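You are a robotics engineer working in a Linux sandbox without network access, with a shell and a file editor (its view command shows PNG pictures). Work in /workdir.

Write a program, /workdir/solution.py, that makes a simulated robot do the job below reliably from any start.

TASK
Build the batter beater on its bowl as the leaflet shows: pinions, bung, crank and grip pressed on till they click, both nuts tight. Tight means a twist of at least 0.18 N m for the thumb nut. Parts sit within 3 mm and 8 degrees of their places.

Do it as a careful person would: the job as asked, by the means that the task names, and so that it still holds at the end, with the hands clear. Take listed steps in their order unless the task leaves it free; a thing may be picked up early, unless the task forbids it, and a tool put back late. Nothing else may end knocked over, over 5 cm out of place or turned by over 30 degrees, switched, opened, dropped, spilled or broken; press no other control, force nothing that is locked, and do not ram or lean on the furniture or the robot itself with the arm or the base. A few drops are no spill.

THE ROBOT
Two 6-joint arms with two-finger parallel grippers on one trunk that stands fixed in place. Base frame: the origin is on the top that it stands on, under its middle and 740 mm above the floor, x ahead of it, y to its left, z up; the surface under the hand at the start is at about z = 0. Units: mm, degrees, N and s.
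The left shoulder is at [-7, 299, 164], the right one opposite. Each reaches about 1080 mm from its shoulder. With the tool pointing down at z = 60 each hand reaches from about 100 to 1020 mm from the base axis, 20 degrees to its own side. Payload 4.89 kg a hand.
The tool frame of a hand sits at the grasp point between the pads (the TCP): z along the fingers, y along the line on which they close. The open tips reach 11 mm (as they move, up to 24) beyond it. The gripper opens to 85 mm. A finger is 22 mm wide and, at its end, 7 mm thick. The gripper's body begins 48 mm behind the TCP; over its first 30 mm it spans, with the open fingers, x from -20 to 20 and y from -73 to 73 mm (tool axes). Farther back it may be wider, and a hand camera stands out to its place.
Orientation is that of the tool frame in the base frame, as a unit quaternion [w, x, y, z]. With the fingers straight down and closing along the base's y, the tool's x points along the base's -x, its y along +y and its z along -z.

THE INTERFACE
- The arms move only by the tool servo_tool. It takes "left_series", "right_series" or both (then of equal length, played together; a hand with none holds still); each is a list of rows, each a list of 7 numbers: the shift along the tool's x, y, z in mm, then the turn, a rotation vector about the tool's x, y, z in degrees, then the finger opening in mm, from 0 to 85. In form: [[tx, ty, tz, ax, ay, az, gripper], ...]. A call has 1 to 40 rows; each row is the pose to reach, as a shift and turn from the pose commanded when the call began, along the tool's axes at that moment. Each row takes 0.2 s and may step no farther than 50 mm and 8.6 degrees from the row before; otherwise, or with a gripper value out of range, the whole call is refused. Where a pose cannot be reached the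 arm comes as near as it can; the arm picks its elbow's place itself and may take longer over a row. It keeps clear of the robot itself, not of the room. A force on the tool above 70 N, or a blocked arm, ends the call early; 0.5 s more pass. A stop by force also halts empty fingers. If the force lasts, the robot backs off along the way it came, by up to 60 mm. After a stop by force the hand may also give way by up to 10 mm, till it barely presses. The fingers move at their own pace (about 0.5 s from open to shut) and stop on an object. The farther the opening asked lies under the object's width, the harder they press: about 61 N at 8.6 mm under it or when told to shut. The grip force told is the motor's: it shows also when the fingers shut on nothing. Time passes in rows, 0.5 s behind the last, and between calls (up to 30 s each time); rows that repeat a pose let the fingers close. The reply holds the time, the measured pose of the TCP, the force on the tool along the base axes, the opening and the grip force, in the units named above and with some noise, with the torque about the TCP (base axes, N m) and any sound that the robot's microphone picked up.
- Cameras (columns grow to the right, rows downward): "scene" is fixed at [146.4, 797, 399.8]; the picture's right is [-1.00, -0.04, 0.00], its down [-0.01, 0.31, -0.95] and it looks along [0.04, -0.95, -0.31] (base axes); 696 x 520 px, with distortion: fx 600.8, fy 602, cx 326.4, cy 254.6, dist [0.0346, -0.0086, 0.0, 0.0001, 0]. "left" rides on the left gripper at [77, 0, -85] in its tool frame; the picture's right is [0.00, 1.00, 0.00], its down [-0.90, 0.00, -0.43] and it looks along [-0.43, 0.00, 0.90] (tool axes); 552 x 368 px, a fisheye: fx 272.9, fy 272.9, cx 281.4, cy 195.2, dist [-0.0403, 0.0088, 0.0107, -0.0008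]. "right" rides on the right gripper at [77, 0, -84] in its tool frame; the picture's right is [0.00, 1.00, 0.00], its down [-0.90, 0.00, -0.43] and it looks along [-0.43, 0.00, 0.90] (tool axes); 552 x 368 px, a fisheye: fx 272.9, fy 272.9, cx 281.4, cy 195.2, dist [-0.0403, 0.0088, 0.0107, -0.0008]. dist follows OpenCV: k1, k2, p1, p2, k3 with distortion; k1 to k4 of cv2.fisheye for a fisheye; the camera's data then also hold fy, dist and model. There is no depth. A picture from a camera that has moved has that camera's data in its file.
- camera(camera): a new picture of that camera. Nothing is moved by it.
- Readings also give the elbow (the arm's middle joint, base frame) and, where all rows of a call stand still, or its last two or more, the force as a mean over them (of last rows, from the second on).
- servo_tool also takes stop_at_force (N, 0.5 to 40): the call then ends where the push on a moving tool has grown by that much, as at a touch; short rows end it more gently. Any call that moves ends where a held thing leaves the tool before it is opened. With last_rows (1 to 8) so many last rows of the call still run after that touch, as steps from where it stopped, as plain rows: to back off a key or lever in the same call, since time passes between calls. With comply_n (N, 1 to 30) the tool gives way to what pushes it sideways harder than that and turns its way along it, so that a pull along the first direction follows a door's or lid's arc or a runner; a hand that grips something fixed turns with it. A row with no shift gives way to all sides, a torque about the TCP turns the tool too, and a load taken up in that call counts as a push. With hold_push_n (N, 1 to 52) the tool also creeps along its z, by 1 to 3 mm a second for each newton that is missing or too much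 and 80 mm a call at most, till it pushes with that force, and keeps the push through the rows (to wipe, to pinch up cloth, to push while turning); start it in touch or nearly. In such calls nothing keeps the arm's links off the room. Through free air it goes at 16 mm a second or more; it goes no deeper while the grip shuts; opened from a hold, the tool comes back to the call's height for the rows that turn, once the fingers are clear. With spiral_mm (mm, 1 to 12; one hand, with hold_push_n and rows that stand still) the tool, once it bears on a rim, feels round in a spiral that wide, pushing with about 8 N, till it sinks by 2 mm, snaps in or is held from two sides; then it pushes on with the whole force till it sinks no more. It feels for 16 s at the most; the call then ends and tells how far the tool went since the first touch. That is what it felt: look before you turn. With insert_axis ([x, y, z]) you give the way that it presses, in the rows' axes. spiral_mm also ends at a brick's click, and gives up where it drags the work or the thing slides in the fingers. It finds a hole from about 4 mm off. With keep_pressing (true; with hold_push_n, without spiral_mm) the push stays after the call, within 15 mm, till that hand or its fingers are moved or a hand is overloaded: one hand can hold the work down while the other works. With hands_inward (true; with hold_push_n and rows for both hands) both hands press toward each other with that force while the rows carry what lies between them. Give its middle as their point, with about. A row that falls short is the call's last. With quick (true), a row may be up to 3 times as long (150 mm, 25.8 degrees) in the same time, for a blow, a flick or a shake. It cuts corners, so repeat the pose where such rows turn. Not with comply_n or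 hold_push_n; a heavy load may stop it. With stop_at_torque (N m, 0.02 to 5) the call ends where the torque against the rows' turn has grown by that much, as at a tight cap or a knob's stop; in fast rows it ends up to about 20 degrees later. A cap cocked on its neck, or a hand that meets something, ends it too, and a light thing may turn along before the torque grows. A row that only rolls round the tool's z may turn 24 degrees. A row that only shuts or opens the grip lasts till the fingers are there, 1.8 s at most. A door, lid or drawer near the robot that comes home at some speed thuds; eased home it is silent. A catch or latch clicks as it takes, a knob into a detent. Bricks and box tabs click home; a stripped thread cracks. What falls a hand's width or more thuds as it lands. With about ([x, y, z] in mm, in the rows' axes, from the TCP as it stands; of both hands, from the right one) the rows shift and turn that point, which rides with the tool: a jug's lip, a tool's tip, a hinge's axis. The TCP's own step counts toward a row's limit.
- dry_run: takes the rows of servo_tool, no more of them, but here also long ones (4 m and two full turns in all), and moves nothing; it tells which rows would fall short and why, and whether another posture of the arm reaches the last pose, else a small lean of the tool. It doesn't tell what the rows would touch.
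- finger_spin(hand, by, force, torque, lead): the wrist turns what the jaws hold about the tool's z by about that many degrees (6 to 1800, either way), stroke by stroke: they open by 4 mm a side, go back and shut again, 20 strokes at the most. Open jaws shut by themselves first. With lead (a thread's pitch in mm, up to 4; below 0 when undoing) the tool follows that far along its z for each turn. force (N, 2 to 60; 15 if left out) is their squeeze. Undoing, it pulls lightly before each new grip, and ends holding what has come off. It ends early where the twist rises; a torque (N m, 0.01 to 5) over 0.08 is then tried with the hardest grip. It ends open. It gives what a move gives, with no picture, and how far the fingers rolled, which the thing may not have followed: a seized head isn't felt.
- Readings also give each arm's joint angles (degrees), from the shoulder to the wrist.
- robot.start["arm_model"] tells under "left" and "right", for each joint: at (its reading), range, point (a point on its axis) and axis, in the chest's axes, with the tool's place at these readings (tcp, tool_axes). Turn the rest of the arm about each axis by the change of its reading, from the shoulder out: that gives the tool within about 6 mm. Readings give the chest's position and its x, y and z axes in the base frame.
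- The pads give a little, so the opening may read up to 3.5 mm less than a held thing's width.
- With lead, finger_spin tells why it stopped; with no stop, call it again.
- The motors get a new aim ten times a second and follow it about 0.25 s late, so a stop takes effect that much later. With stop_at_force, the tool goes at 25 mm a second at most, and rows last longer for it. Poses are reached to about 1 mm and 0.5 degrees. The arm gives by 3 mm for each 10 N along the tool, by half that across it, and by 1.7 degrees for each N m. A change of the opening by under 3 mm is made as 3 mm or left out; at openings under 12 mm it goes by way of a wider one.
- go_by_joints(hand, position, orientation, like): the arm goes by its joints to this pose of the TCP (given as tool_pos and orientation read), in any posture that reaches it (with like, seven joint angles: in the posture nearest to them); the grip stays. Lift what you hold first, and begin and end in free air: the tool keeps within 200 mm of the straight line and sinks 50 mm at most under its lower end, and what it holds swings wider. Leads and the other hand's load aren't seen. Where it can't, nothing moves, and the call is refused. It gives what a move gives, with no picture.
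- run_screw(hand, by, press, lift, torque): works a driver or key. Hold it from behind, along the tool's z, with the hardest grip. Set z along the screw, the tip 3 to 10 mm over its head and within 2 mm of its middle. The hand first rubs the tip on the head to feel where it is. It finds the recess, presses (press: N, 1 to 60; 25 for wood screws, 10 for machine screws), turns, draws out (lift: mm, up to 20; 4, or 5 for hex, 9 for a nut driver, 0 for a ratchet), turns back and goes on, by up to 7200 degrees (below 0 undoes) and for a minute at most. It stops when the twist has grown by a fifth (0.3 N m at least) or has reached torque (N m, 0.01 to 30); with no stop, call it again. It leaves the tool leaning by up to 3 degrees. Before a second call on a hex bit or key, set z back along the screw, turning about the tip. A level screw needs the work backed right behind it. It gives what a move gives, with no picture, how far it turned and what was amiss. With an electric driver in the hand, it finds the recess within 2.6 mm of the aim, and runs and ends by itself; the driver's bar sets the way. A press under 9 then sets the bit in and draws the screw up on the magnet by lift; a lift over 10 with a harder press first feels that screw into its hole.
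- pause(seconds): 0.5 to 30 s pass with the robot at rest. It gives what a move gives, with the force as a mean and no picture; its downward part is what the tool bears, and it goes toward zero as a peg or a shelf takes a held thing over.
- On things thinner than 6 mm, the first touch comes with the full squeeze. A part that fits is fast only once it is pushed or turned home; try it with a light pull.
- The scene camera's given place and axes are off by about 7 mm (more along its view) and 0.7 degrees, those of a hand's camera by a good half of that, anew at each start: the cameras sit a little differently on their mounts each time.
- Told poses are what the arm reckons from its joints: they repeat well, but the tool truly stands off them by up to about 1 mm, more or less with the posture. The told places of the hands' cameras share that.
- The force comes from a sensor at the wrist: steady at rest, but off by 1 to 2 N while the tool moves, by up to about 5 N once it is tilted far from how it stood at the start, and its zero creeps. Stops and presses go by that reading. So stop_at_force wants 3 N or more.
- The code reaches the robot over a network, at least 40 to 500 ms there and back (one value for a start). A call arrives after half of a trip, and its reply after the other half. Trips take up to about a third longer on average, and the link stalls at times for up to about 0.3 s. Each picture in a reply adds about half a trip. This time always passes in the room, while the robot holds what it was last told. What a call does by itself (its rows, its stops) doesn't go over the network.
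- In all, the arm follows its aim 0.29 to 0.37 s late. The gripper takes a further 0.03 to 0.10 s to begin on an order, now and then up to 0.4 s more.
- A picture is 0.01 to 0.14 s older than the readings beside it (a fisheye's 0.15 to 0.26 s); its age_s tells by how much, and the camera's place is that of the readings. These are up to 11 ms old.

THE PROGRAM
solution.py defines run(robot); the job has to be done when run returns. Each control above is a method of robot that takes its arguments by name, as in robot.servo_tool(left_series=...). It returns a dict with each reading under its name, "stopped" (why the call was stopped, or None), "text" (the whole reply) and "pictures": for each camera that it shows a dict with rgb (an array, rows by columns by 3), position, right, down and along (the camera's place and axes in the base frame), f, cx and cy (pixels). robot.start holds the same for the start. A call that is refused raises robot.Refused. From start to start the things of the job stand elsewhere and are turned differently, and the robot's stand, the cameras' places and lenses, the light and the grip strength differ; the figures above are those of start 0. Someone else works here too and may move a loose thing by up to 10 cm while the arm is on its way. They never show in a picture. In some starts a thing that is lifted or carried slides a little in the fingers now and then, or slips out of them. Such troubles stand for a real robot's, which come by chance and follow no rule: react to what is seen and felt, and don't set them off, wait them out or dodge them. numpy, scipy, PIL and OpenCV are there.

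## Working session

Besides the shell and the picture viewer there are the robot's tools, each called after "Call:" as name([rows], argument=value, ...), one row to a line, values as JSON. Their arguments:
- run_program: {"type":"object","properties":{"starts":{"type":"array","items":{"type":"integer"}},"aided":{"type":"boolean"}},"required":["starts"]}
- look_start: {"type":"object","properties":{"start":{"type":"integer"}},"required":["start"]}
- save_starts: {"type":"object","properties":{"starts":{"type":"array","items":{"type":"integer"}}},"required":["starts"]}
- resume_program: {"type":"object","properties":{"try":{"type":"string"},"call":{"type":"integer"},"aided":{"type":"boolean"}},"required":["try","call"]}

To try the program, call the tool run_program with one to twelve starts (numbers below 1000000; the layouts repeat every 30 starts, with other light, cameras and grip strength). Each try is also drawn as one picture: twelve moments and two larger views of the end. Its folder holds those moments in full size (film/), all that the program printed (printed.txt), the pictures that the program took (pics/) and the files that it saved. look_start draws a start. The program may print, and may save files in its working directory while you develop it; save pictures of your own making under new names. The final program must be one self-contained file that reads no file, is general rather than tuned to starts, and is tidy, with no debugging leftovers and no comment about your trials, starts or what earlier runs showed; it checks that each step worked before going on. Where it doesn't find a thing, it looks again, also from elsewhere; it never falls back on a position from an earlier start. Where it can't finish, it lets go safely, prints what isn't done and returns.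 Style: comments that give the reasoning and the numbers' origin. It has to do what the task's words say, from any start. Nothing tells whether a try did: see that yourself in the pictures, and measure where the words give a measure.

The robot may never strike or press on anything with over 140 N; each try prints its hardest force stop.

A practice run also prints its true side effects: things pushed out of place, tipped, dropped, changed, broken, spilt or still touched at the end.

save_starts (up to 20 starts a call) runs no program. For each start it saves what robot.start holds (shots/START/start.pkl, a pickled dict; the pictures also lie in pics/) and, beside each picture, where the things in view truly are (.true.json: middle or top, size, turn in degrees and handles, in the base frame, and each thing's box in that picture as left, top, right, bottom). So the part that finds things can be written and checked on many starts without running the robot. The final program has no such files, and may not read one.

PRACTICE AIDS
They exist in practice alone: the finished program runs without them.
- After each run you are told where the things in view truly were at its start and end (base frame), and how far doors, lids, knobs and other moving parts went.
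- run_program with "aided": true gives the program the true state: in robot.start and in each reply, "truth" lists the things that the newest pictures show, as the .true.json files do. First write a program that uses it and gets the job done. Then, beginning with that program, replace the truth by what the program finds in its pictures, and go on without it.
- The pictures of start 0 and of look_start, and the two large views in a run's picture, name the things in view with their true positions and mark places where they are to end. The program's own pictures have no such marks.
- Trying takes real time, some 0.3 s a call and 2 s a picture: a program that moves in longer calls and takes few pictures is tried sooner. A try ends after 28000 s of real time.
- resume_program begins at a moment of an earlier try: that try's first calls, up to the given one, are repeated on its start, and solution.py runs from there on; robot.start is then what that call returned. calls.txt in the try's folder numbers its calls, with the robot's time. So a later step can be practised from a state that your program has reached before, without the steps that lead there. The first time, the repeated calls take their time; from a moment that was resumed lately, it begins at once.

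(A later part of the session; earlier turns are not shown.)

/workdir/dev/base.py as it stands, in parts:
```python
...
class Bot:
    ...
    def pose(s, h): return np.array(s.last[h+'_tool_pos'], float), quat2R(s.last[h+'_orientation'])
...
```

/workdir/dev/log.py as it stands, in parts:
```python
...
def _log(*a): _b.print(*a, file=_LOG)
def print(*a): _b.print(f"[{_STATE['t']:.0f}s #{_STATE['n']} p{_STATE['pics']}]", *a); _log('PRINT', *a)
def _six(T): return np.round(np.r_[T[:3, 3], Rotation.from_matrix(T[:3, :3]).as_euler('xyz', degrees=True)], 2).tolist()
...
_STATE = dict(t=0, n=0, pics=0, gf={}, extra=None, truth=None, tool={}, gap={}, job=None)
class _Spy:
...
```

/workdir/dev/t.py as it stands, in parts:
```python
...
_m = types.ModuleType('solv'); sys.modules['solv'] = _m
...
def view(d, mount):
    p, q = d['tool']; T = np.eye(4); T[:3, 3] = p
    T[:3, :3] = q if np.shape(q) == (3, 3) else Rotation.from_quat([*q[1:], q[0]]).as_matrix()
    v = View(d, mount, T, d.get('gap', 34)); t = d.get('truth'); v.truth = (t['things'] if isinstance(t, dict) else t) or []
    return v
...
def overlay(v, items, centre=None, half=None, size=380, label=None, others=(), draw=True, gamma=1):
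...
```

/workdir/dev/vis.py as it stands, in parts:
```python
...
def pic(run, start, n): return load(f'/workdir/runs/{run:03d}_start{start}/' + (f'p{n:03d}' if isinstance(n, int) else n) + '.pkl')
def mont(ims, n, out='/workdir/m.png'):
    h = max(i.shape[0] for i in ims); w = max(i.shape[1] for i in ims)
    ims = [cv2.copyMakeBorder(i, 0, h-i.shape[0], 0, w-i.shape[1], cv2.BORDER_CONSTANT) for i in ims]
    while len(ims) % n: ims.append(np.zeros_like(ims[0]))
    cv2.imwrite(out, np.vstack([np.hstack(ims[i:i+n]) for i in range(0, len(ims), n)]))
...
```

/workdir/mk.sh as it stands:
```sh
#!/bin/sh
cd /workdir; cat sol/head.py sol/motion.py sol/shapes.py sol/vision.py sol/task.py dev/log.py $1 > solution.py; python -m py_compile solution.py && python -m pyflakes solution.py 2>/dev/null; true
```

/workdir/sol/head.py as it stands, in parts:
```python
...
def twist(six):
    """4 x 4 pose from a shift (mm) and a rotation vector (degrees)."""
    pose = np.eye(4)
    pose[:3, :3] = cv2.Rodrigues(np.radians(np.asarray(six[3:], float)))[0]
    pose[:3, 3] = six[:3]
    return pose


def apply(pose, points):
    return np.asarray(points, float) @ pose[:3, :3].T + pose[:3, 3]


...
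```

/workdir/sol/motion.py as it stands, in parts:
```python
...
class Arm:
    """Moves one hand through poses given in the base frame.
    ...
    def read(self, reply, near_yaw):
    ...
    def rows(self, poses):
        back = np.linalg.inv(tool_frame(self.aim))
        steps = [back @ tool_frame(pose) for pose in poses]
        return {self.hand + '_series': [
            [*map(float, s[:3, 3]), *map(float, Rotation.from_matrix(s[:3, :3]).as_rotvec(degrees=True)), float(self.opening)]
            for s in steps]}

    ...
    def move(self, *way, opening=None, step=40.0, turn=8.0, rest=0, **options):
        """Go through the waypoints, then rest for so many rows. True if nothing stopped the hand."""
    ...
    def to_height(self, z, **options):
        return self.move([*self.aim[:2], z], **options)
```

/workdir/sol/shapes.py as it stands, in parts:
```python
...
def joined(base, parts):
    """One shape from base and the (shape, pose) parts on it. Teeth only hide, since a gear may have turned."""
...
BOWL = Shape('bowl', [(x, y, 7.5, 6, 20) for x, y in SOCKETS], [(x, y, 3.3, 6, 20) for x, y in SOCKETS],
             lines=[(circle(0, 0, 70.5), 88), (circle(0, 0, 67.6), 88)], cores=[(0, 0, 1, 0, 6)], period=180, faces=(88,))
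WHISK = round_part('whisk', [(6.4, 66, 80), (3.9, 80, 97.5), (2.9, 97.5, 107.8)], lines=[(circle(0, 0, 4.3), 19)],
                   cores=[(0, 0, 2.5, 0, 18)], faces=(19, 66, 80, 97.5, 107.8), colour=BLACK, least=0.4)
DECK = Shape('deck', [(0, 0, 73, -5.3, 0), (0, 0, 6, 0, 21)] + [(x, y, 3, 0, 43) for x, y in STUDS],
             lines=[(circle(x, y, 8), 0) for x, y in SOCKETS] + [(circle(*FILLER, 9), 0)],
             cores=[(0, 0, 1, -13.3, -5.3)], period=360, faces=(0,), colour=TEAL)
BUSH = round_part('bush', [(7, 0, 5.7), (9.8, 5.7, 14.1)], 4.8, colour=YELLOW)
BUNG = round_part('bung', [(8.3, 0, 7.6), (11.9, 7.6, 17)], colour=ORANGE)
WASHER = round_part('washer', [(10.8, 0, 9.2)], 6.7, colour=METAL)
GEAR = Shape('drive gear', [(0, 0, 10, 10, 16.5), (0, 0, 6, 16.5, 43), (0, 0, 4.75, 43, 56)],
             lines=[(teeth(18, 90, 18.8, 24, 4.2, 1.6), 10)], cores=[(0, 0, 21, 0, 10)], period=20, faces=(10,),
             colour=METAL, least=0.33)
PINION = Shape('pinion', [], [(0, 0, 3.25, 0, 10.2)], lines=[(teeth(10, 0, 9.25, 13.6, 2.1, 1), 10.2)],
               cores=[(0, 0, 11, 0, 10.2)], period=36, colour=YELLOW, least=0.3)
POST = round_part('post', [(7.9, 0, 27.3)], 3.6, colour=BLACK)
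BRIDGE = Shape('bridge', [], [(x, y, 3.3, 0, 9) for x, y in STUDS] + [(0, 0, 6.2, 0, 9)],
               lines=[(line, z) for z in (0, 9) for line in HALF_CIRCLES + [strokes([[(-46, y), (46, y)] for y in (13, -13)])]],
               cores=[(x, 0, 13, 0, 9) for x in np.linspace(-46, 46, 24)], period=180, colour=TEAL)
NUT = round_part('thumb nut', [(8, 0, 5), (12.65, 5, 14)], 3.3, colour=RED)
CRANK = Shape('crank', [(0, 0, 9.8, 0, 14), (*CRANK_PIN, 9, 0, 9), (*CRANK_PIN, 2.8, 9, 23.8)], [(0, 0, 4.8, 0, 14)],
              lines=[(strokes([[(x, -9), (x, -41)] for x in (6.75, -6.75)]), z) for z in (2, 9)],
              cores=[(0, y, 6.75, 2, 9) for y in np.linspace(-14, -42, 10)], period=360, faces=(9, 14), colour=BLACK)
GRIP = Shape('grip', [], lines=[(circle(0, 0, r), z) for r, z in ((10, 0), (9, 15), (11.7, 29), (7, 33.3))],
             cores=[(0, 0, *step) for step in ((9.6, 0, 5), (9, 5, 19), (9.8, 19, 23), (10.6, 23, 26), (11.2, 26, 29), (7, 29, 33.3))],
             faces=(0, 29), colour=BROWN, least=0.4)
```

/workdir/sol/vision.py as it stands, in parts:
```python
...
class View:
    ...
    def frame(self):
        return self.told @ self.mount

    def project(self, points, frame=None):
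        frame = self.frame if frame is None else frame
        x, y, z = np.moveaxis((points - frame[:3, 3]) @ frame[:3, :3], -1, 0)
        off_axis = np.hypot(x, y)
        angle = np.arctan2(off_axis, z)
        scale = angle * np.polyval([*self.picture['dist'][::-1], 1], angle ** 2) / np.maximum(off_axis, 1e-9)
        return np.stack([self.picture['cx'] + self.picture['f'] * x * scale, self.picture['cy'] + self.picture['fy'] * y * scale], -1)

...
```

Call:
run_program(starts=[16], aided=true)

```text
start 16: the program ran to its end; ended at 103 s after 74 calls; force stops 0; side effects: none; picture: runs/022_start16/film.png
truly, at the start (base frame, mm): whisking bowl middle [155.0, -20.0, 44.0], turned -75.0 degrees; wire whisk head middle [192.0, 245.0, 64.0], turned -90.0 degrees; wire whisk head middle [192.0, 155.0, 64.0], turned -90.0 degrees; gear deck middle [52.0, 200.0, 39.0], turned -90.0 degrees; beater bush middle [5.0, -164.0, 17.0], turned -90.0 degrees; bridge post middle [121.0, -164.0, 24.0], turned -90.0 degrees; beater bush middle [5.0, -230.0, 17.0], turned -90.0 degrees; bridge post middle [121.0, -230.0, 24.0], turned -90.0 degrees; gear washer middle [121.0, -296.0, 15.0], turned -90.0 degrees; drive gear middle [188.0, -168.0, 38.0], turned -90.0 degrees; gear bridge middle [262.0, 200.0, 15.0], turned 0.0 degrees; small pinion middle [63.0, -164.0, 15.0], turned -90.0 degrees; thumb nut middle [5.0, -296.0, 17.0], turned -90.0 degrees; small pinion middle [63.0, -230.0, 15.0], turned -90.0 degrees; thumb nut middle [63.0, -296.0, 17.0], turned -90.0 degrees; beater crank middle [258.0, -204.0, 22.0], turned -90.0 degrees
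truly, at the end (base frame, mm): whisking bowl middle [155.0, -20.0, 44.0], turned -75.0 degrees; wire whisk head middle [192.0, 245.0, 64.0], turned -90.0 degrees; wire whisk head middle [192.0, 155.0, 64.0], turned -90.0 degrees; gear deck middle [52.0, 200.0, 39.0], turned -90.0 degrees; beater bush middle [5.0, -164.0, 17.0], turned -90.0 degrees; bridge post middle [121.0, -164.0, 24.0], turned -90.0 degrees; beater bush middle [5.0, -230.0, 17.0], turned -90.0 degrees; bridge post middle [121.0, -230.0, 24.0], turned -90.0 degrees; gear washer middle [121.0, -296.0, 15.0], turned -90.0 degrees; drive gear middle [188.0, -168.0, 38.0], turned -90.0 degrees; gear bridge middle [262.0, 200.0, 15.0], turned 0.0 degrees; small pinion middle [63.0, -164.0, 15.0], turned -90.0 degrees; thumb nut middle [5.0, -296.0, 17.0], turned -90.0 degrees; small pinion middle [63.0, -230.0, 15.0], turned -90.0 degrees; thumb nut middle [63.0, -296.0, 17.0], turned -90.0 degrees; beater crank middle [258.0, -204.0, 22.0], turned -90.0 degrees
```

```bash
cd /workdir && cat runs/022_start16/log.txt | cut -c1-150 | sed 's/\.0,/,/g'
```

```text
  l 0s #0 [474.7, -0.6, 359.7, 0.1, -0, 0.0] err [-0.2, -0.1, -0.3] F [0, 0.1, -0.4] Mz 0.01 gap 85.0 None   
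  l 0s #0 [166.8, -19.6, 220.4, -90.2, -0, 0.2] err [-0.2, 0.4, 0.4, -0.2] F [0.1, 0.5, -0.2] Mz 0.0 gap 85.0 None   
axis 0
[0.3, 0, 0, 0, 0, 0.0] err [-0.3, 0, 0, 0.08, -0.08, -0.0] [59.1, -5.4, 0, 114, 108.7, 90.1, -31.0]
[0.6, 0, 0, 0, 0, 0.0] err [-0.6, 0, 0, 0.08, -0.08, -0.0] [59.1, -5.4, 0, 114, 108.7, 90.1, -31.0]
[0.9, 0, 0, 0, 0, 0.0] err [-0.9, 0, 0, 0.08, -0.08, -0.0] [59.1, -5.4, 0, 114, 108.7, 90.1, -31.0]
[1.2, 0, 0, 0, 0, 0.0] err [-0.1, 0.3, 0.1, 0.08, -0.08, -0.0] [59, -5.5, 0, 114.1, 108.7, 90.1, -31.1]
[1.5, 0, 0, 0, 0, 0.0] err [-0.4, 0.2, 0.2, 0.08, -0.08, -0.0] [59.1, -5.5, 0, 114.1, 108.7, 90.1, -31.1]
[1.8, 0, 0, 0, 0, 0.0] err [-0.7, 0.3, 0.2, 0.08, -0.08, -0.0] [59.1, -5.5, 0, 114.1, 108.7, 90.1, -31.1]
[1.8, 0, 0, 0, 0, 0.0] err [-0.7, 0.2, 0.2, 0.08, -0.08, -0.0] [59.1, -5.5, 0, 114.1, 108.7, 90.1, -31.1]
[1.8, 0, 0, 0, 0, 0.0] err [-0.7, 0.3, 0.2, 0.08, -0.08, -0.0] [59.1, -5.5, 0, 114.1, 108.7, 90.1, -31.1]
[1.5, 0, 0, 0, 0, 0.0] err [-0.4, 0.2, 0.2, 0.08, -0.08, -0.0] [59.1, -5.5, 0, 114.1, 108.7, 90.1, -31.1]
[1.2, 0, 0, 0, 0, 0.0] err [-0.1, 0.3, 0.2, 0.08, -0.08, -0.0] [59.1, -5.5, 0, 114.1, 108.7, 90.1, -31.1]
[0.9, 0, 0, 0, 0, 0.0] err [0.2, 0.2, 0.2, 0.08, -0.08, -0.0] [59.1, -5.5, 0, 114.1, 108.7, 90.1, -31.1]
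[0.6, 0, 0, 0, 0, 0.0] err [-0.7, 0.3, 0.2, 0.08, -0.08, -0.0] [59.1, -5.4, 0, 114, 108.7, 90.1, -31.0]
[0.3, 0, 0, 0, 0, 0.0] err [-0.4, 0.3, 0.2, 0.08, -0.08, -0.0] [59.1, -5.4, 0, 114, 108.7, 90.1, -31.0]
[-0, 0, 0, 0, 0, 0.0] err [-0.1, 0.3, 0.2, 0.08, -0.08, -0.0] [59.1, -5.4, 0, 114, 108.7, 90.1, -31.0]
[0.3, 0, 0, 0, 0, 0.0] err [-0.4, 0.3, 0.2, 0.08, -0.08, -0.0] [59.1, -5.4, 0, 114, 108.7, 90.1, -31.0]
[-0, 0, 0, 0, 0, 0.0] err [-0.1, 0.3, 0.2, 0.08, -0.08, -0.0] [59.1, -5.4, 0, 114, 108.7, 90.1, -31.0]
[0.3, 0, 0, 0, 0, 0.0] err [-0.4, 0.3, 0.2, 0.08, -0.08, -0.0] [59.1, -5.4, 0, 114, 108.7, 90.1, -31.0]
[-0, 0, 0, 0, 0, 0.0] err [-0.1, 0.3, 0.2, 0.08, -0.08, -0.0] [59.1, -5.4, 0, 114, 108.7, 90.1, -31.0]
axis 1
[-0, 0.3, 0, 0, 0, 0.0] err [-0.1, -0, 0.2, 0.08, -0.08, -0.0] [59.1, -5.4, 0, 114, 108.7, 90.1, -31.0]
[-0, 0.6, 0, 0, 0, 0.0] err [-0.1, 0.7, 0.2, 0.08, -0.08, -0.0] [59, -5.3, 0, 113.9, 108.7, 90.1, -31.2]
[-0, 0.9, 0, 0, 0, 0.0] err [-0.1, 0.4, 0.2, 0.08, -0.08, -0.0] [59, -5.3, 0, 113.9, 108.7, 90.1, -31.1]
[-0, 1.2, 0, 0, 0, 0.0] err [-0.1, 0.1, 0.2, 0.08, -0.08, -0.0] [59, -5.3, 0, 113.9, 108.7, 90.1, -31.1]
[-0, 1.5, 0, 0, 0, 0.0] err [-0.1, -0.2, 0.2, 0.08, -0.08, -0.0] [59, -5.3, 0, 113.9, 108.7, 90.1, -31.1]
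[-0, 1.8, 0, 0, 0, 0.0] err [-0.39, 0.5, 0.11, 0.08, -0.08, -0.0] [58.9, -5.3, 0, 113.9, 108.7, 90.1, -31.3]
[-0, 1.8, 0, 0, 0, 0.0] err [-0.39, 0.5, 0.11, 0.08, -0.08, -0.0] [58.9, -5.3, 0, 113.9, 108.7, 90.1, -31.3]
[-0, 1.8, 0, 0, 0, 0.0] err [-0.39, 0.5, 0.01, 0.08, -0.08, -0.0] [58.9, -5.3, 0, 113.9, 108.7, 90.1, -31.3]
[-0, 1.5, 0, 0, 0, 0.0] err [-0.39, 0.8, 0.11, 0.08, -0.08, -0.0] [58.9, -5.3, 0, 113.9, 108.7, 90.1, -31.3]
[-0, 1.2, 0, 0, 0, 0.0] err [0, -0.1, 0.4, 0.08, -0.08, -0.0] [59, -5.3, 0, 113.9, 108.7, 90.1, -31.1]
[-0, 0.9, 0, 0, 0, 0.0] err [0, 0.2, 0.4, 0.08, -0.08, -0.0] [59, -5.3, 0, 113.9, 108.7, 90.1, -31.1]
[-0, 0.6, 0, 0, 0, 0.0] err [0, 0.5, 0.4, 0.08, -0.08, -0.0] [59, -5.3, 0, 113.9, 108.7, 90.1, -31.1]
[-0, 0.3, 0, 0, 0, 0.0] err [0, -0.2, 0.2, 0.08, -0.08, -0.0] [59.1, -5.4, 0, 114, 108.7, 90.1, -31.0]
[-0, -0, 0, 0, 0, 0.0] err [0, 0.1, 0.2, 0.08, -0.08, -0.0] [59.1, -5.4, 0, 114, 108.7, 90.1, -31.0]
[-0, 0.3, 0, 0, 0, 0.0] err [0, -0.2, 0.2, 0.08, -0.08, -0.0] [59.1, -5.4, 0, 114, 108.7, 90.1, -31.0]
[-0, -0, 0, 0, 0, 0.0] err [0, 0.1, 0.2, 0.08, -0.08, -0.0] [59.1, -5.4, 0, 114, 108.7, 90.1, -31.0]
[-0, 0.3, 0, 0, 0, 0.0] err [0, -0.2, 0.2, 0.08, -0.08, -0.0] [59.1, -5.4, 0, 114, 108.7, 90.1, -31.0]
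[-0, -0, 0, 0, 0, 0.0] err [0, 0.1, 0.2, 0.08, -0.08, -0.0] [59.1, -5.4, 0, 114, 108.7, 90.1, -31.0]
axis 2
[-0, -0, 2, 0, 0, 0.0] err [-0.1, 0.29, 0.2, 0.08, -0.08, -0.0] [59.1, -5.3, 0, 114.2, 109, 90.1, -31.0]
[-0, -0, 4, 0, 0, 0.0] err [0.1, 0.09, 0.2, 0.08, -0.08, -0.0] [59.1, -5.2, 0, 114.4, 109.4, 90.1, -31.0]
[-0, -0, 6, 0, 0, 0.0] err [0, 0.08, 0.4, 0, -0, -0.0] [59.1, -5.1, 0, 114.7, 109.7, 90.1, -31.0]
[-0, -0, 8, 0, 0, 0.0] err [-0, -0.02, 0.3, 0.08, -0.08, -0.0] [59.1, -5, 0, 114.9, 110, 90.1, -31.0]
[-0, -0, 10, 0, 0, 0.0] err [0.1, 0.17, 0.2, 0.08, -0.08, -0.0] [59.1, -4.9, 0, 115.1, 110.3, 90.1, -31.0]
[-0, -0, 12, 0, 0, 0.0] err [0, 0.27, 0.2, 0.08, -0.08, -0.0] [59.1, -4.8, 0, 115.3, 110.7, 90.1, -31.0]
[-0, -0, 12, 0, 0, 0.0] err [0, 0.27, 0.2, 0.08, -0.08, -0.0] [59.1, -4.8, 0, 115.3, 110.6, 90.1, -31.0]
[-0, -0, 12, 0, 0, 0.0] err [0, 0.27, 0.2, 0.08, -0.08, -0.0] [59.1, -4.8, 0, 115.3, 110.6, 90.1, -31.0]
[-0, -0, 10, 0, 0, 0.0] err [0.1, 0.17, 0.3, 0.08, -0.08, -0.0] [59.1, -4.9, 0, 115.1, 110.3, 90.1, -31.0]
[-0, -0, 8, 0, 0, 0.0] err [-0.1, 0.28, 0.1, 0.08, -0.08, -0.0] [59.1, -5, 0, 114.9, 110, 90.1, -31.0]
[-0, -0, 6, 0, 0, 0.0] err [-0.1, 0.18, 0.2, 0.08, -0.08, -0.0] [59.1, -5.1, 0, 114.6, 109.7, 90.1, -31.0]
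[-0, -0, 4, 0, 0, 0.0] err [0, 0.29, 0.1, 0.08, -0.08, -0.0] [59.1, -5.2, 0, 114.4, 109.4, 90.1, -31.0]
[-0, -0, 2, 0, 0, 0.0] err [0.1, 0.29, 0.1, 0.08, -0.08, -0.0] [59.1, -5.3, 0, 114.2, 109.1, 90.1, -31.0]
[-0, -0, 0, 0, 0, 0.0] err [0.2, 0.4, 0.3, 0.08, -0.08, -0.0] [59.1, -5.4, 0, 114, 108.7, 90.1, -31.0]
[-0, -0, 2, 0, 0, 0.0] err [0, 0.39, 0.3, 0.08, -0.08, -0.0] [59.1, -5.2, 0, 114.2, 109.1, 90.1, -31.0]
[-0, -0, 0, 0, 0, 0.0] err [0.3, 0.1, 0.1, 0.08, -0.08, -0.0] [59.1, -5.4, 0, 114, 108.7, 90.1, -31.0]
[-0, -0, 2, 0, 0, 0.0] err [0, 0.19, 0.5, 0.08, -0.08, -0.0] [59.1, -5.2, 0, 114.2, 109.1, 90.1, -31.0]
[-0, -0, 0, 0, 0, 0.0] err [0, 0.4, 0.3, 0.08, -0.08, -0.0] [59.1, -5.3, 0, 114, 108.7, 90.1, -31.0]
axis 5
[-0, -0, 0, 0, 0, 0.2] err [0, 0.4, 0.3, 0.08, -0.08, -0.2] [59.1, -5.3, 0, 114, 108.7, 90.1, -31.0]
[-0, -0, 0, 0, 0, 0.4] err [0, 0.4, 0.3, 0.08, -0.08, -0.4] [59.1, -5.3, 0, 114, 108.7, 90.1, -31.0]
[-0, -0, 0, 0, 0, 0.6] err [0, 0.4, 0.4, 0.08, -0.08, -0.11] [59.1, -5.3, 0, 114, 108.7, 90.1, -31.5]
[-0, -0, 0, 0, 0, 0.8] err [0, 0.4, 0.4, 0.08, -0.08, -0.31] [59.1, -5.3, 0, 114, 108.7, 90.1, -31.5]
[-0, -0, 0, 0, 0, 1.0] err [0, 0.4, 0.4, 0.08, -0.08, -0.03] [59.1, -5.3, 0, 114, 108.8, 90.1, -32.0]
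[-0, -0, 0, 0, 0, 1.2] err [0, 0.4, 0.4, 0.08, -0.08, -0.23] [59.1, -5.3, 0, 114, 108.8, 90.1, -32.0]
[-0, -0, 0, 0, 0, 1.2] err [0, 0.4, 0.4, 0.08, -0.08, -0.23] [59.1, -5.3, 0, 114, 108.8, 90.1, -32.0]
[-0, -0, 0, 0, 0, 1.2] err [0, 0.4, 0.4, 0.08, -0.08, -0.23] [59.1, -5.3, 0, 114, 108.8, 90.1, -32.0]
[-0, -0, 0, 0, 0, 1.0] err [0, 0.4, 0.4, 0.08, -0.08, -0.03] [59.1, -5.3, 0, 114, 108.8, 90.1, -32.0]
[-0, -0, 0, 0, 0, 0.8] err [0, 0.4, 0.4, 0.08, -0.08, 0.17] [59.1, -5.3, 0, 114, 108.8, 90.1, -32.0]
[-0, -0, 0, 0, 0, 0.6] err [0, 0.4, 0.4, 0.08, -0.08, -0.11] [59.1, -5.3, 0, 114, 108.8, 90.1, -31.5]
[-0, -0, 0, 0, 0, 0.4] err [0, 0.4, 0.4, 0.08, -0.08, 0.09] [59.1, -5.3, 0, 114, 108.8, 90.1, -31.5]
[-0, -0, 0, 0, 0, 0.2] err [0, 0.4, 0.5, 0.08, -0.08, -0.2] [59.1, -5.3, 0, 114, 108.8, 90.1, -31.0]
[-0, -0, 0, 0, 0, 0.0] err [-0.1, 0.4, 0.5, 0.08, -0.08, -0.0] [59.1, -5.3, 0, 114, 108.8, 90.1, -31.0]
[-0, -0, 0, 0, 0, 0.2] err [-0.1, 0.4, 0.4, 0.08, -0.08, -0.2] [59.1, -5.3, 0, 114, 108.8, 90.1, -31.0]
[-0, -0, 0, 0, 0, 0.0] err [-0.1, 0.4, 0.5, 0.08, -0.08, -0.0] [59.1, -5.3, 0, 114, 108.8, 90.1, -31.0]
[-0, -0, 0, 0, 0, 0.2] err [-0.1, 0.4, 0.5, 0.08, -0.08, -0.2] [59.1, -5.3, 0, 114, 108.8, 90.1, -31.0]
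[-0, -0, 0, 0, 0, 0.0] err [-0.1, 0.4, 0.4, 0.08, -0.08, -0.0] [59.1, -5.3, 0, 114, 108.8, 90.1, -31.0]
```

```bash
cd /workdir && cat > dev/x1.py <<'E'


def run(robot):
    l, r = Arm(robot, 'left'), Arm(robot, 'right')
    l.to_height(360); l.move([330, 150, 380, -45, 0, 0], [260, 100, 300, -60], [167, -20, 220, -90], rest=2)
    def go(*rows, **kw):
        nonlocal C
        rep = robot.servo_tool(left_series=[[*map(float, d), 40.0] for d in rows], **kw)
        C = C @ twist(np.array(rows[-1], float)); l.read(rep, -90)
        if p0 is None: return
        T = np.linalg.inv(p0 @ C) @ l.frame
        _log(rows[-1], len(rows), kw or '', 'err', np.round(np.r_[T[:3, 3], Rotation.from_matrix(T[:3, :3]).as_rotvec(degrees=True)], 1).tolist())
    C, p0 = np.eye(4), None
    go([0, 0, 3, 0, 0, 1.5]); go([0, 0, -3, 0, 0, -1.5]); C, p0 = np.eye(4), l.frame.copy()
    def line(d, n): return [[round(v * (i + 1) / n, 3) for v in d] for i in range(n)]
    for d in ([0.6, 0, 0, 0, 0, 0], [0, -0.7, 0, 0, 0, 0], [0, 0, 0, 0.3, 0, 0], [0, 0, 0, 0, -0.35, 0.2]):
        go(d); go(*line([0, 0, 3, 0, 0, 0], 2)); go([0, 0, -3, 0, 0, 0]); go(*line([0, 0, 8, 0, 0, 0], 4), stop_at_force=4); go([0, 0, -8, 0, 0, 0])
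        go([0, 0, 0, 0, 0, 1.4], [0, 0, 0, 0, 0, 0])
    _log('long')
    for d, n in (([80, 30, -40, 0, 0, 0], 3), ([-80, -30, 40, 0, 0, 0], 3), ([0, 0, -100, 0, 0, -45], 6), ([0, 0, 100, 0, 0, 45], 6), ([0, 0, -30, 0, 0, 0], 1), ([0, 0, 30, 0, 0, 0], 2), ([0, 100, -30, 0, 0, 0], 3), ([0, -100, 30, 0, 0, 0], 3)):
        go(*line(d, n)); go([0, 0, 0, 0, 0, 0]); go([0, 0, -3, 0, 0, 0]); go([0, 0, 3, 0, 0, 0]); go([0, 0, 0, 0, 0, 1.4], [0, 0, 0, 0, 0, 0])
E
./mk.sh dev/x1.py
```

```text
(no output)
```

Call:
run_program(starts=[16])

```text
start 16: the program ran to its end; ended at 91 s after 68 calls; force stops 0; side effects: none; picture: runs/023_start16/film.png
truly, at the start (base frame, mm): whisking bowl middle [155.0, -20.0, 44.0], turned -75.0 degrees; wire whisk head middle [192.0, 245.0, 64.0], turned -90.0 degrees; wire whisk head middle [192.0, 155.0, 64.0], turned -90.0 degrees; gear deck middle [52.0, 200.0, 39.0], turned -90.0 degrees; beater bush middle [5.0, -164.0, 17.0], turned -90.0 degrees; bridge post middle [121.0, -164.0, 24.0], turned -90.0 degrees; beater bush middle [5.0, -230.0, 17.0], turned -90.0 degrees; bridge post middle [121.0, -230.0, 24.0], turned -90.0 degrees; gear washer middle [121.0, -296.0, 15.0], turned -90.0 degrees; drive gear middle [188.0, -168.0, 38.0], turned -90.0 degrees; gear bridge middle [262.0, 200.0, 15.0], turned 0.0 degrees; small pinion middle [63.0, -164.0, 15.0], turned -90.0 degrees; thumb nut middle [5.0, -296.0, 17.0], turned -90.0 degrees; small pinion middle [63.0, -230.0, 15.0], turned -90.0 degrees; thumb nut middle [63.0, -296.0, 17.0], turned -90.0 degrees; beater crank middle [258.0, -204.0, 22.0], turned -90.0 degrees
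truly, at the end (base frame, mm): whisking bowl middle [155.0, -20.0, 44.0], turned -75.0 degrees; wire whisk head middle [192.0, 245.0, 64.0], turned -90.0 degrees; wire whisk head middle [192.0, 155.0, 64.0], turned -90.0 degrees; gear deck middle [52.0, 200.0, 39.0], turned -90.0 degrees; beater bush middle [5.0, -164.0, 17.0], turned -90.0 degrees; bridge post middle [121.0, -164.0, 24.0], turned -90.0 degrees; beater bush middle [5.0, -230.0, 17.0], turned -90.0 degrees; bridge post middle [121.0, -230.0, 24.0], turned -90.0 degrees; gear washer middle [121.0, -296.0, 15.0], turned -90.0 degrees; drive gear middle [188.0, -168.0, 38.0], turned -90.0 degrees; gear bridge middle [262.0, 200.0, 15.0], turned 0.0 degrees; small pinion middle [63.0, -164.0, 15.0], turned -90.0 degrees; thumb nut middle [5.0, -296.0, 17.0], turned -90.0 degrees; small pinion middle [63.0, -230.0, 15.0], turned -90.0 degrees; thumb nut middle [63.0, -296.0, 17.0], turned -90.0 degrees; beater crank middle [258.0, -204.0, 22.0], turned -90.0 degrees
```

```bash
cd /workdir && cat runs/023_start16/log.txt | cut -c1-150 | sed 's/\.0,/,/g; s/\.0\]/]/g; s/-0,/0,/g; s/, / /g'
```

```text
  l 0s #0 [474.7 -0.6 359.7 0.1 0 0] err [-0.2 -0.1 -0.3] F [0 0.1 -0.4] Mz 0.01 gap 85.0 None   
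  l 0s #0 [166.8 -19.6 220.4 -90.2 0 0.2] err [-0.2 0.4 0.4 -0.2] F [0.1 0.5 -0.2] Mz 0.0 gap 85.0 None   
[0.6 0 0 0 0 0] 1  err [-0.6 0 0.1 0 0 0]
[0 0 3 0 0 0] 2  err [-0.5 -0.2 0.5 0 0 0]
[0 0 -3 0 0 0] 1  err [-0.5 -0.1 -0.1 0 0 0]
[0 0 8 0 0 0] 4 {'stop_at_force': 4} err [-0.3 -0.2 -0.2 0 0 0]
[0 0 -8 0 0 0] 1  err [-0.3 0 0.1 0.1 -0.1 -0]
[0 0 0 0 0 0] 2  err [-0.3 -0.1 0.4 0 0 0.5]
[0 -0.7 0 0 0 0] 1  err [-0.3 0.6 0.4 0 0 0.5]
[0 0 3 0 0 0] 2  err [-0.3 -0.1 0.4 0 0 0.5]
[0 0 -3 0 0 0] 1  err [-0.1 -0.1 0.2 0.1 -0.1 0.5]
[0 0 8 0 0 0] 4 {'stop_at_force': 4} err [-0.3 -0.2 0.1 0 0 0.5]
[0 0 -8 0 0 0] 1  err [-0.5 -0.1 0.2 0.1 -0.1 0.5]
[0 0 0 0 0 0] 2  err [-0.4 -0.1 -0.2 0 0 0.2]
[0 0 0 0.3 0 0] 1  err [-0.4 0 -0.2 0.3 0 0.3]
[0 0 3 0 0 0] 2  err [-0.3 -0.1 -0.1 0.3 0 0.3]
[0 0 -3 0 0 0] 1  err [-0.1 -0.1 -0.2 0.3 0 0.3]
[0 0 8 0 0 0] 4 {'stop_at_force': 4} err [-0.1 -0.2 0 0.3 0 0.3]
[0 0 -8 0 0 0] 1  err [-0.3 -0.1 0.1 0.3 0 0.3]
[0 0 0 0 0 0] 2  err [-0.3 0 0.3 0.3 0 0.3]
[0 0 0 0 -0.35 0.2] 1  err [-0.3 0.1 0.2 0.2 -0.1 0.1]
[0 0 3 0 0 0] 2  err [-0.2 0 0.1 0.3 -0.1 0.1]
[0 0 -3 0 0 0] 1  err [-0.1 0 0 0.2 -0.1 0.1]
[0 0 8 0 0 0] 4 {'stop_at_force': 4} err [0.1 0.1 0.3 0.3 -0.1 0.1]
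[0 0 -8 0 0 0] 1  err [-0.2 -0.1 -0.6 0.2 -0.1 0.1]
[0 0 0 0 0 0] 2  err [-0.2 -0.1 -0.2 0.3 -0.2 0.3]
long
[80 30 -40 0 0 0] 3  err [-0.3 0.1 0.3 0.3 -0.3 0.3]
[0 0 0 0 0 0] 1  err [-0.4 0.1 0.4 0.3 -0.1 0.3]
[0 0 -3 0 0 0] 1  err [-0.2 0.1 0.2 0.3 -0.1 0.3]
[0 0 3 0 0 0] 1  err [-0.4 0.3 0.2 0.3 -0.2 0.3]
[0 0 0 0 0 0] 2  err [-0.4 0.2 0.2 0.3 -0.2 0.3]
[-80 -30 40 0 0 0] 3  err [0.1 0.2 -0.2 0.3 0.1 0.3]
[0 0 0 0 0 0] 1  err [0.1 0.3 -0.3 0.3 -0.1 0.3]
[0 0 -3 0 0 0] 1  err [0.1 0.3 0 0.3 -0.1 0.3]
[0 0 3 0 0 0] 1  err [-0.1 0.3 0.1 0.3 -0.1 0.3]
[0 0 0 0 0 0] 2  err [0 0.3 0 0.3 -0.1 0.3]
[0 0 -100 0 0 -45] 6  err [-0.4 0.4 0.3 0.2 -0.1 -0]
[0 0 0 0 0 0] 1  err [-0.2 0.3 0.3 0.2 -0.1 0.1]
[0 0 -3 0 0 0] 1  err [-0.4 0.4 0.1 0.2 -0.1 0.1]
[0 0 3 0 0 0] 1  err [-0.2 0.5 0.5 0.2 -0.1 0.1]
[0 0 0 0 0 0] 2  err [-0.3 0.5 0.4 0.2 -0.1 0.1]
[0 0 100 0 0 45] 6  err [-0.2 0.2 0.1 0.3 0.3 0.3]
[0 0 0 0 0 0] 1  err [-0.1 0.2 -0.2 0.3 0.1 0.1]
[0 0 -3 0 0 0] 1  err [-0.1 0.2 0.1 0.3 0.1 0.1]
[0 0 3 0 0 0] 1  err [0 0.2 0.4 0.3 0.3 0.1]
[0 0 0 0 0 0] 2  err [0.1 0.2 0.4 0.3 0.1 0.4]
[0 0 -30 0 0 0] 1  err [0 0.1 0.2 0.3 0.1 0.4]
[0 0 0 0 0 0] 1  err [0.1 0 0.3 0.3 0.1 0.4]
[0 0 -3 0 0 0] 1  err [0 -0.2 0.5 0.3 0.1 0.4]
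[0 0 3 0 0 0] 1  err [-0.2 0.1 0.5 0.3 0.1 0.4]
[0 0 0 0 0 0] 2  err [-0.2 0.1 0.6 0.3 0.1 0.3]
[0 0 30 0 0 0] 2  err [-0.2 0.3 0.2 0.3 0.3 0.3]
[0 0 0 0 0 0] 1  err [-0.2 0.2 0 0.3 0.1 0.3]
[0 0 -3 0 0 0] 1  err [-0.2 0.4 0 0.3 0.1 0.3]
[0 0 3 0 0 0] 1  err [-0.3 0.2 0.3 0.3 0.1 0.4]
[0 0 0 0 0 0] 2  err [-0.2 0.2 0.2 0.3 0.1 0.1]
[0 100 -30 0 0 0] 3  err [0 0.8 1.1 0.5 0.2 0.1]
[0 0 0 0 0 0] 1  err [-0.1 -0.1 0.9 0.3 0.1 0.1]
[0 0 -3 0 0 0] 1  err [0.1 0.3 0.9 0.3 0.1 0.1]
[0 0 3 0 0 0] 1  err [0.2 0.2 0 0.3 0.1 0.1]
[0 0 0 0 0 0] 2  err [0.2 0.2 0 0.3 0.1 0.1]
[0 -100 30 0 0 0] 3  err [0.2 -0.2 -0.2 0.1 0.1 0.1]
[0 0 0 0 0 0] 1  err [0.2 0.3 -0.2 0.3 0.1 0.1]
[0 0 -3 0 0 0] 1  err [-0.1 0.2 -0.3 0.3 0.1 0.1]
[0 0 3 0 0 0] 1  err [0.1 0.5 0.2 0.3 0.1 0.1]
[0 0 0 0 0 0] 2  err [0.2 0.5 0.2 0.3 0.1 0.1]
```

```bash
cd /workdir && python - <<'E'
import re, numpy as np
P=[]
for ln in open('runs/021_start16/log.txt'):
    m=re.match(r'  ([lr]) \d+s #\d+ (\[.*?\]) err .* F (\[.*?\])',ln)
    if m and abs(eval(m[3])[2])<2: P.append((m[1],eval(m[2])))
for h in 'lr':
    A=np.array([p for k,p in P if k==h]); A=A[np.r_[True,np.abs(np.diff(A,axis=0)).max(1)>0.5]]
    for name,S in (('all',A),('work',A[(abs(A[:,1]+20)<60)&(A[:,2]<230)])):
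        out=[]
        for i in range(6):
            qs=np.arange(0.3,2.0,0.002); r=[abs(np.exp(2j*np.pi*S[:,i]/q).mean()) for q in qs]; k=np.argmax(r)
            out.append(f'{qs[k]:.3f}:{r[k]:.2f}')
        print(h,name,len(S),out)
A=np.array([p for k,p in P if k=='l']); S=A[(abs(A[:,1]+20)<60)&(A[:,2]<230)&(abs(A[:,3]+76)<3)]
print(sorted(set(map(tuple,S[:,3:].tolist()))))
E
```

```text
l all 181 ['1.448:0.22', '1.902:0.25', '1.908:0.23', '1.760:0.54', '0.866:0.42', '1.998:0.80']
l work 110 ['0.940:0.30', '0.316:0.28', '1.902:0.20', '0.596:0.50', '0.892:0.35', '1.998:0.72']
r all 69 ['1.346:0.34', '1.186:0.37', '0.532:0.32', '1.870:0.63', '1.998:0.70', '1.998:0.77']
r work 39 ['1.370:0.42', '1.228:0.40', '0.550:0.47', '0.882:0.73', '1.998:0.72', '1.998:0.73']
[(-77.5, 0.8, -0.2), (-77.4, 0.7, -0.3), (-77.0, 0.8, 0.2), (-76.9, 0.0, 0.2), (-76.9, 0.7, -0.3), (-76.9, 0.9, 0.1), (-76.9, 4.4, 0.4), (-76.8, 0.2, 0.3), (-76.8, 4.2, -0.1), (-76.8, 4.2, 0.0), (-76.8, 4.5, 0.1), (-76.6, 4.5, 0.0), (-76.4, -0.5, 0.2), (-76.4, -0.4, 0.1), (-76.4, -0.1, 0.1), (-76.4, 0.1, -0.1), (-76.4, 0.2, 0.1), (-76.4, 0.8, 0.2), (-76.3, 4.4, 0.5), (-76.3, 5.3, -0.2), (-76.3, 5.4, -0.2), (-76.2, 0.2, -0.1), (-76.2, 0.3, -0.0), (-76.2, 5.4, -0.2), (-76.0, -0.1, 0.1), (-76.0, 0.0, 0.2), (-76.0, 0.8, -0.3), (-75.9, -0.3, -0.1), (-75.9, -0.3, 0.0), (-75.9, 0.0, 0.2), (-75.9, 0.1, 0.1), (-75.9, 0.8, 0.2), (-75.9, 5.4, 0.1), (-75.8, -0.3, 0.0), (-75.8, 0.1, -0.1), (-75.8, 0.1, 0.1), (-75.8, 0.3, -0.2), (-75.8, 0.5, 0.1), (-75.8, 0.7, -0.0), (-75.8, 0.7, 0.4), (-75.8, 5.3, -0.2), (-75.8, 5.4, -0.2), (-75.8, 5.5, 0.2), (-75.7, -0.4, -0.4), (-75.7, -0.3, -0.4), (-75.7, -0.3, 0.0), (-75.6, -0.5, -0.4), (-75.6, -0.2, 0.1), (-75.5, 0.4, 0.3), (-75.2, 0.4, 0.3)]
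```

```bash
cd /workdir && cat > dev/x1.py <<'E'


def run(robot):
    l, r = Arm(robot, 'left'), Arm(robot, 'right')
    l.to_height(360); l.move([330, 150, 380, -45, 0, 0], [260, 100, 300, -60], [167, -20, 220, -60], rest=2)
    def go(*rows, **kw):
        nonlocal C
        rep = robot.servo_tool(left_series=[[*map(float, d), 40.0] for d in rows], **kw)
        C = C @ twist(np.array(rows[-1], float)); l.read(rep, -90)
        T = np.linalg.inv(p0) @ l.frame
        _log(np.round(_six(C), 1).tolist(), 'got', np.round(_six(T), 1).tolist(), 'base', rep['left_tool_pos'])
    C, p0 = np.eye(4), l.frame.copy()
    for i in range(16): go([0.25, 0, 0, 0, 0, 0], [0.25, 0, 0, 0, 0, 0])
    _log('roll')
    for i in range(8): go([0, 0, 0, 0.2, 0, 0], [0, 0, 0, 0.2, 0, 0])
    go([0, 0, 0, -1.6, 0, 0], [0, 0, 0, -1.6, 0, 0])
    _log('loops')
    for i in range(4):
        go([0, 0, 0, 0, 2, 0], [0, 0, -7, 0, 2, 0], [0, 0, -7, 0, 0, 0], [0, 0, 0, 0, 0, 0], [0, 0, 0, 0, 0, 0])
    for i in range(5):
        go([3, 2, -9, 1, 2, 5], [1, -3, -7, 0, -2, 1], [0, 0, -7, 0, 0, 0], [0, 0, 0, 0, 0, 0], [0, 0, 0, 0, 0, 0])
    _log('tilted z')
    go([0, 0, 0, 0, 4, 0])
    for i in range(8): go([0, 0, -0.3, 0, 0, 0], [0, 0, -0.3, 0, 0, 0])
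E
./mk.sh dev/x1.py
```

```text
(no output)
```

Call:
run_program(starts=[16], aided=true)

```text
start 16: the program ran to its end; ended at 69 s after 45 calls; force stops 0; side effects: none; picture: runs/024_start16/film.png
truly, at the start (base frame, mm): whisking bowl middle [155.0, -20.0, 44.0], turned -75.0 degrees; wire whisk head middle [192.0, 245.0, 64.0], turned -90.0 degrees; wire whisk head middle [192.0, 155.0, 64.0], turned -90.0 degrees; gear deck middle [52.0, 200.0, 39.0], turned -90.0 degrees; beater bush middle [5.0, -164.0, 17.0], turned -90.0 degrees; bridge post middle [121.0, -164.0, 24.0], turned -90.0 degrees; beater bush middle [5.0, -230.0, 17.0], turned -90.0 degrees; bridge post middle [121.0, -230.0, 24.0], turned -90.0 degrees; gear washer middle [121.0, -296.0, 15.0], turned -90.0 degrees; drive gear middle [188.0, -168.0, 38.0], turned -90.0 degrees; gear bridge middle [262.0, 200.0, 15.0], turned 0.0 degrees; small pinion middle [63.0, -164.0, 15.0], turned -90.0 degrees; thumb nut middle [5.0, -296.0, 17.0], turned -90.0 degrees; small pinion middle [63.0, -230.0, 15.0], turned -90.0 degrees; thumb nut middle [63.0, -296.0, 17.0], turned -90.0 degrees; beater crank middle [258.0, -204.0, 22.0], turned -90.0 degrees
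truly, at the end (base frame, mm): whisking bowl middle [155.0, -20.0, 44.0], turned -75.0 degrees; wire whisk head middle [192.0, 245.0, 64.0], turned -90.0 degrees; wire whisk head middle [192.0, 155.0, 64.0], turned -90.0 degrees; gear deck middle [52.0, 200.0, 39.0], turned -90.0 degrees; beater bush middle [5.0, -164.0, 17.0], turned -90.0 degrees; bridge post middle [121.0, -164.0, 24.0], turned -90.0 degrees; beater bush middle [5.0, -230.0, 17.0], turned -90.0 degrees; bridge post middle [121.0, -230.0, 24.0], turned -90.0 degrees; gear washer middle [121.0, -296.0, 15.0], turned -90.0 degrees; drive gear middle [188.0, -168.0, 38.0], turned -90.0 degrees; gear bridge middle [262.0, 200.0, 15.0], turned 0.0 degrees; small pinion middle [63.0, -164.0, 15.0], turned -90.0 degrees; thumb nut middle [5.0, -296.0, 17.0], turned -90.0 degrees; small pinion middle [63.0, -230.0, 15.0], turned -90.0 degrees; thumb nut middle [63.0, -296.0, 17.0], turned -90.0 degrees; beater crank middle [258.0, -204.0, 22.0], turned -90.0 degrees
```

```bash
cd /workdir && cat runs/024_start16/log.txt | cut -c1-150 | sed 's/\.0,/,/g; s/\.0\]/]/g; s/-0,/0,/g; s/, / /g'
```

```text
  l 0s #0 [474.7 -0.6 359.7 0.1 0 0] err [-0.2 -0.1 -0.3] F [0 0.1 -0.4] Mz 0.01 gap 85.0 None   
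  l 0s #0 [166.9 -19.5 220.6 -60 0.1 0.1] err [-0.1 0.5 0.6 -0] F [0 0.6 0] Mz 0.0 gap 85.0 None   
[0.2 0 0 0 0 0] got [0 0.1 0 0 0 -0.1] base [167 -19.5 220.6]
[0.5 0 0 0 0 0] got [0 0.1 0 0 0 -0.1] base [167 -19.5 220.6]
[0.8 0 0 0 0 0] got [0 0.1 0 0 0 -0.1] base [167 -19.5 220.6]
[1 0 0 0 0 0] got [0.5 -0.5 -0.1 0 0 -0.1] base [166.2 -19.3 220.7]
[1.2 0 0 0 0 0] got [0.5 -0.5 -0.1 0 0 -0.1] base [166.2 -19.3 220.7]
[1.5 0 0 0 0 0] got [0.5 -0.5 -0.1 0 0 -0.1] base [166.2 -19.3 220.7]
[1.8 0 0 0 0 0] got [1.3 -0.1 0 0 0 -0.1] base [166.2 -18.4 220.6]
[2 0 0 0 0 0] got [1.3 -0.1 0 0 0 -0.1] base [166.2 -18.4 220.6]
[2.2 0 0 0 0 0] got [1.3 -0.1 0.1 0 0 -0.1] base [166.2 -18.4 220.5]
[2.5 0 0 0 0 0] got [1.3 -0.1 0.1 0 0 -0.1] base [166.2 -18.4 220.5]
[2.8 0 0 0 0 0] got [1.3 -0.1 0 0 0 -0.1] base [166.2 -18.4 220.6]
[3 0 0 0 0 0] got [1.3 -0.1 0 0 0 -0.1] base [166.2 -18.4 220.6]
[3.2 0 0 0 0 0] got [2.4 -0.3 0.2 0 0 -0.1] base [165.5 -17.6 220.4]
[3.5 0 0 0 0 0] got [2.3 -0.2 0.2 0 0 -0.1] base [165.6 -17.6 220.4]
[3.8 0 0 0 0 0] got [2.3 -0.2 0.2 0 0 -0.1] base [165.6 -17.6 220.4]
[4 0 0 0 0 0] got [2.3 -0.2 0.2 0 0 -0.1] base [165.6 -17.6 220.4]
roll
[4 0 0 0.2 0 0] got [2.3 -0.2 0.2 0 0 -0.1] base [165.6 -17.6 220.4]
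[4 0 0 0.4 0 0] got [2.2 -0.1 0.2 0.4 0.3 -0.1] base [165.7 -17.6 220.4]
[4 0 0 0.6 0 0] got [2.2 -0.1 0.2 0.4 0.3 -0.1] base [165.7 -17.6 220.4]
[4 0 0 0.8 0 0] got [2.3 0.2 0.2 1 0.1 -0.1] base [165.9 -17.4 220.4]
[4 0 0 1 0 0] got [2.4 0.1 0.3 1 0.1 -0.1] base [165.8 -17.4 220.3]
[4 0 0 1.2 0 0] got [2.4 0.1 0.3 1 0.1 -0.1] base [165.8 -17.4 220.3]
[4 0 0 1.4 0 0] got [2.4 0.2 0.3 1.6 0 -0.1] base [165.9 -17.3 220.3]
[4 0 0 1.6 0 0] got [2.4 0.2 0.3 1.6 0 -0.1] base [165.9 -17.3 220.3]
[4 0 0 0 0 0] got [2.3 0 0.3 0.3 0.2 -0.1] base [165.7 -17.5 220.3]
loops
[4 0 0 0 0 0] got [3 -0.2 0.1 0.3 0.2 -0.1] base [165.2 -17 220.5]
[4 0 0 0 0 0] got [2.7 -0.3 0.2 0.1 0.2 -0.1] base [165.3 -17.3 220.4]
[4 0 0 0 0 0] got [2.6 -0.3 0.4 0.2 0 -0.1] base [165.3 -17.4 220.2]
[4 0 0 0 0 0] got [2.9 -0.3 -0.2 0.2 -0.1 -0.1] base [165.2 -17.1 220.8]
[4 0 0 0 0 0] got [2.8 -0.4 0.2 0 0.2 0.1] base [165.2 -17.3 220.4]
[4 0 0 0 0 0] got [3.2 -0.3 -0.1 0.1 0.2 0] base [165.1 -16.9 220.7]
[4 0 0 0 0 0] got [2.8 -0.3 0.3 0 -0.2 0.3] base [165.2 -17.2 220.3]
[4 0 0 0 0 0] got [2.6 -0.6 0.3 0 0.2 0] base [165.1 -17.5 220.3]
[4 0 0 0 0 0] got [2.8 -0.5 0.4 0.2 -0.1 0.3] base [165.1 -17.3 220.2]
tilted z
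[4 0 0 0 4 -0] got [3 -0.1 -0.3 -0.2 4.1 0.2] base [165.3 -16.9 220.9]
[4 0 -0.3 0 4 -0] got [3 -0.1 -0.4 -0.2 4.1 0.2] base [165.3 -16.9 221]
[4 0 -0.6 0 4 -0] got [3 -0.1 -0.4 -0.2 4.1 0.2] base [165.3 -16.9 221]
[3.9 0 -0.9 0 4 -0] got [3 -0.1 -0.4 -0.2 4.1 0.2] base [165.3 -16.9 221]
[3.9 0 -1.2 0 4 -0] got [3 -0.1 -0.4 -0.2 4.1 0.2] base [165.3 -16.9 221]
[3.9 0 -1.5 0 4 -0] got [3 0.1 -1.3 -0.2 4.1 0.2] base [165.5 -16.9 221.9]
[3.9 0 -1.8 0 4 -0] got [3 0.1 -1.3 -0.2 4.1 0.2] base [165.5 -16.9 221.9]
[3.8 0 -2.1 0 4 -0] got [3 0.1 -1.3 -0.2 4.1 0.2] base [165.5 -16.9 221.9]
[3.8 0 -2.4 0 4 -0] got [2.1 -0.4 -2.2 -0.2 4.1 0.2] base [165.5 -17.9 222.8]
```

```bash
cd /workdir && cat > dev/x1.py <<'E'


def run(robot):
    robot = _Spy(robot)
    l = Arm(robot, 'left', -160); l.opening = 0
    for i in range(12):
        rep = robot.servo_tool(left_series=[[0, 0, 1.5, 0, 0, 0, 0], [0, 0, 3, 0, 0, 0, 0]], stop_at_force=4)
        l.read(rep, -160); _log(l.pose.round(1), l.force, l.moment, l.gap, rep['stopped'], _STATE['extra'])
        if rep['stopped'] or l.gap < 20:
            _log(rep['text'][:900]); robot.camera(camera='left'); break
E
./mk.sh dev/x1.py; cat > dev/r.py <<'E'
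"""views of a logged run"""
from t import *
import t as _t
exec(open('/workdir/sol/task.py').read(), _t._m.__dict__)
globals().update({k: v for k, v in _t._m.__dict__.items() if not k.startswith('__')})
SH = {s.name: s for s in (BOWL, WHISK, DECK, BUSH, BUNG, WASHER, GEAR, PINION, POST, BRIDGE, NUT, CRANK, GRIP)}
def rv(run, start, n):
    d = pic(run, start, n); v = view(d, d['mount']); v.d = d
    v.load = (SH[d['load']], v.tool @ d['held']) if d['load'] else None
    v.built = [(SH[k], p) for k, p in d['built']]; v.work = d['work']
    v.model = joined(DECK, v.built) if d['base'] == 'deck' else BOWL
    return v
def tip(v, half=45, size=380, items=(), label=None, gamma=0.8, dz=24):
    return overlay(v, list(items), centre=v.project(apply(v.tool, [0, 0, dz])), half=half, size=size, label=label, gamma=gamma)
E
cd dev; grep -n 'pic p\|====' ../runs/021_start16/log.txt | awk '/====/{printf "\n%s %s:", $2,$3} /pic/{printf " %s",$3}' | tail -8; cat > v1.py <<'E'
from r import *
ims=[]
for n in (88,89,90,91,95,96,97,98):
    v=rv(21,16,n); nx=rv(21,16,n+1).d
    ims.append(tip(v,45,label=str(n),dz=28))
mont(ims,4)
E
python v1.py
```

```text
drive gear: p063 p064 p065 p066 p067 p068
pinion (0,: p069 p070
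pinion (0,: p071 p072 p073 p074 p075 p076 p077 p078 p079
pinion (0,: p080 p081 p082 p083 p084 p085
post (46,: p086 p087 p088 p089 p090 p091
post (-46,: p092 p093 p094 p095 p096 p097
bridge (0,: p098 p099 p100 p101 p102 p103 p104 p105
bridge (0,: p106 p107 p108 p109 p110 p111 p112 p113 p114
```

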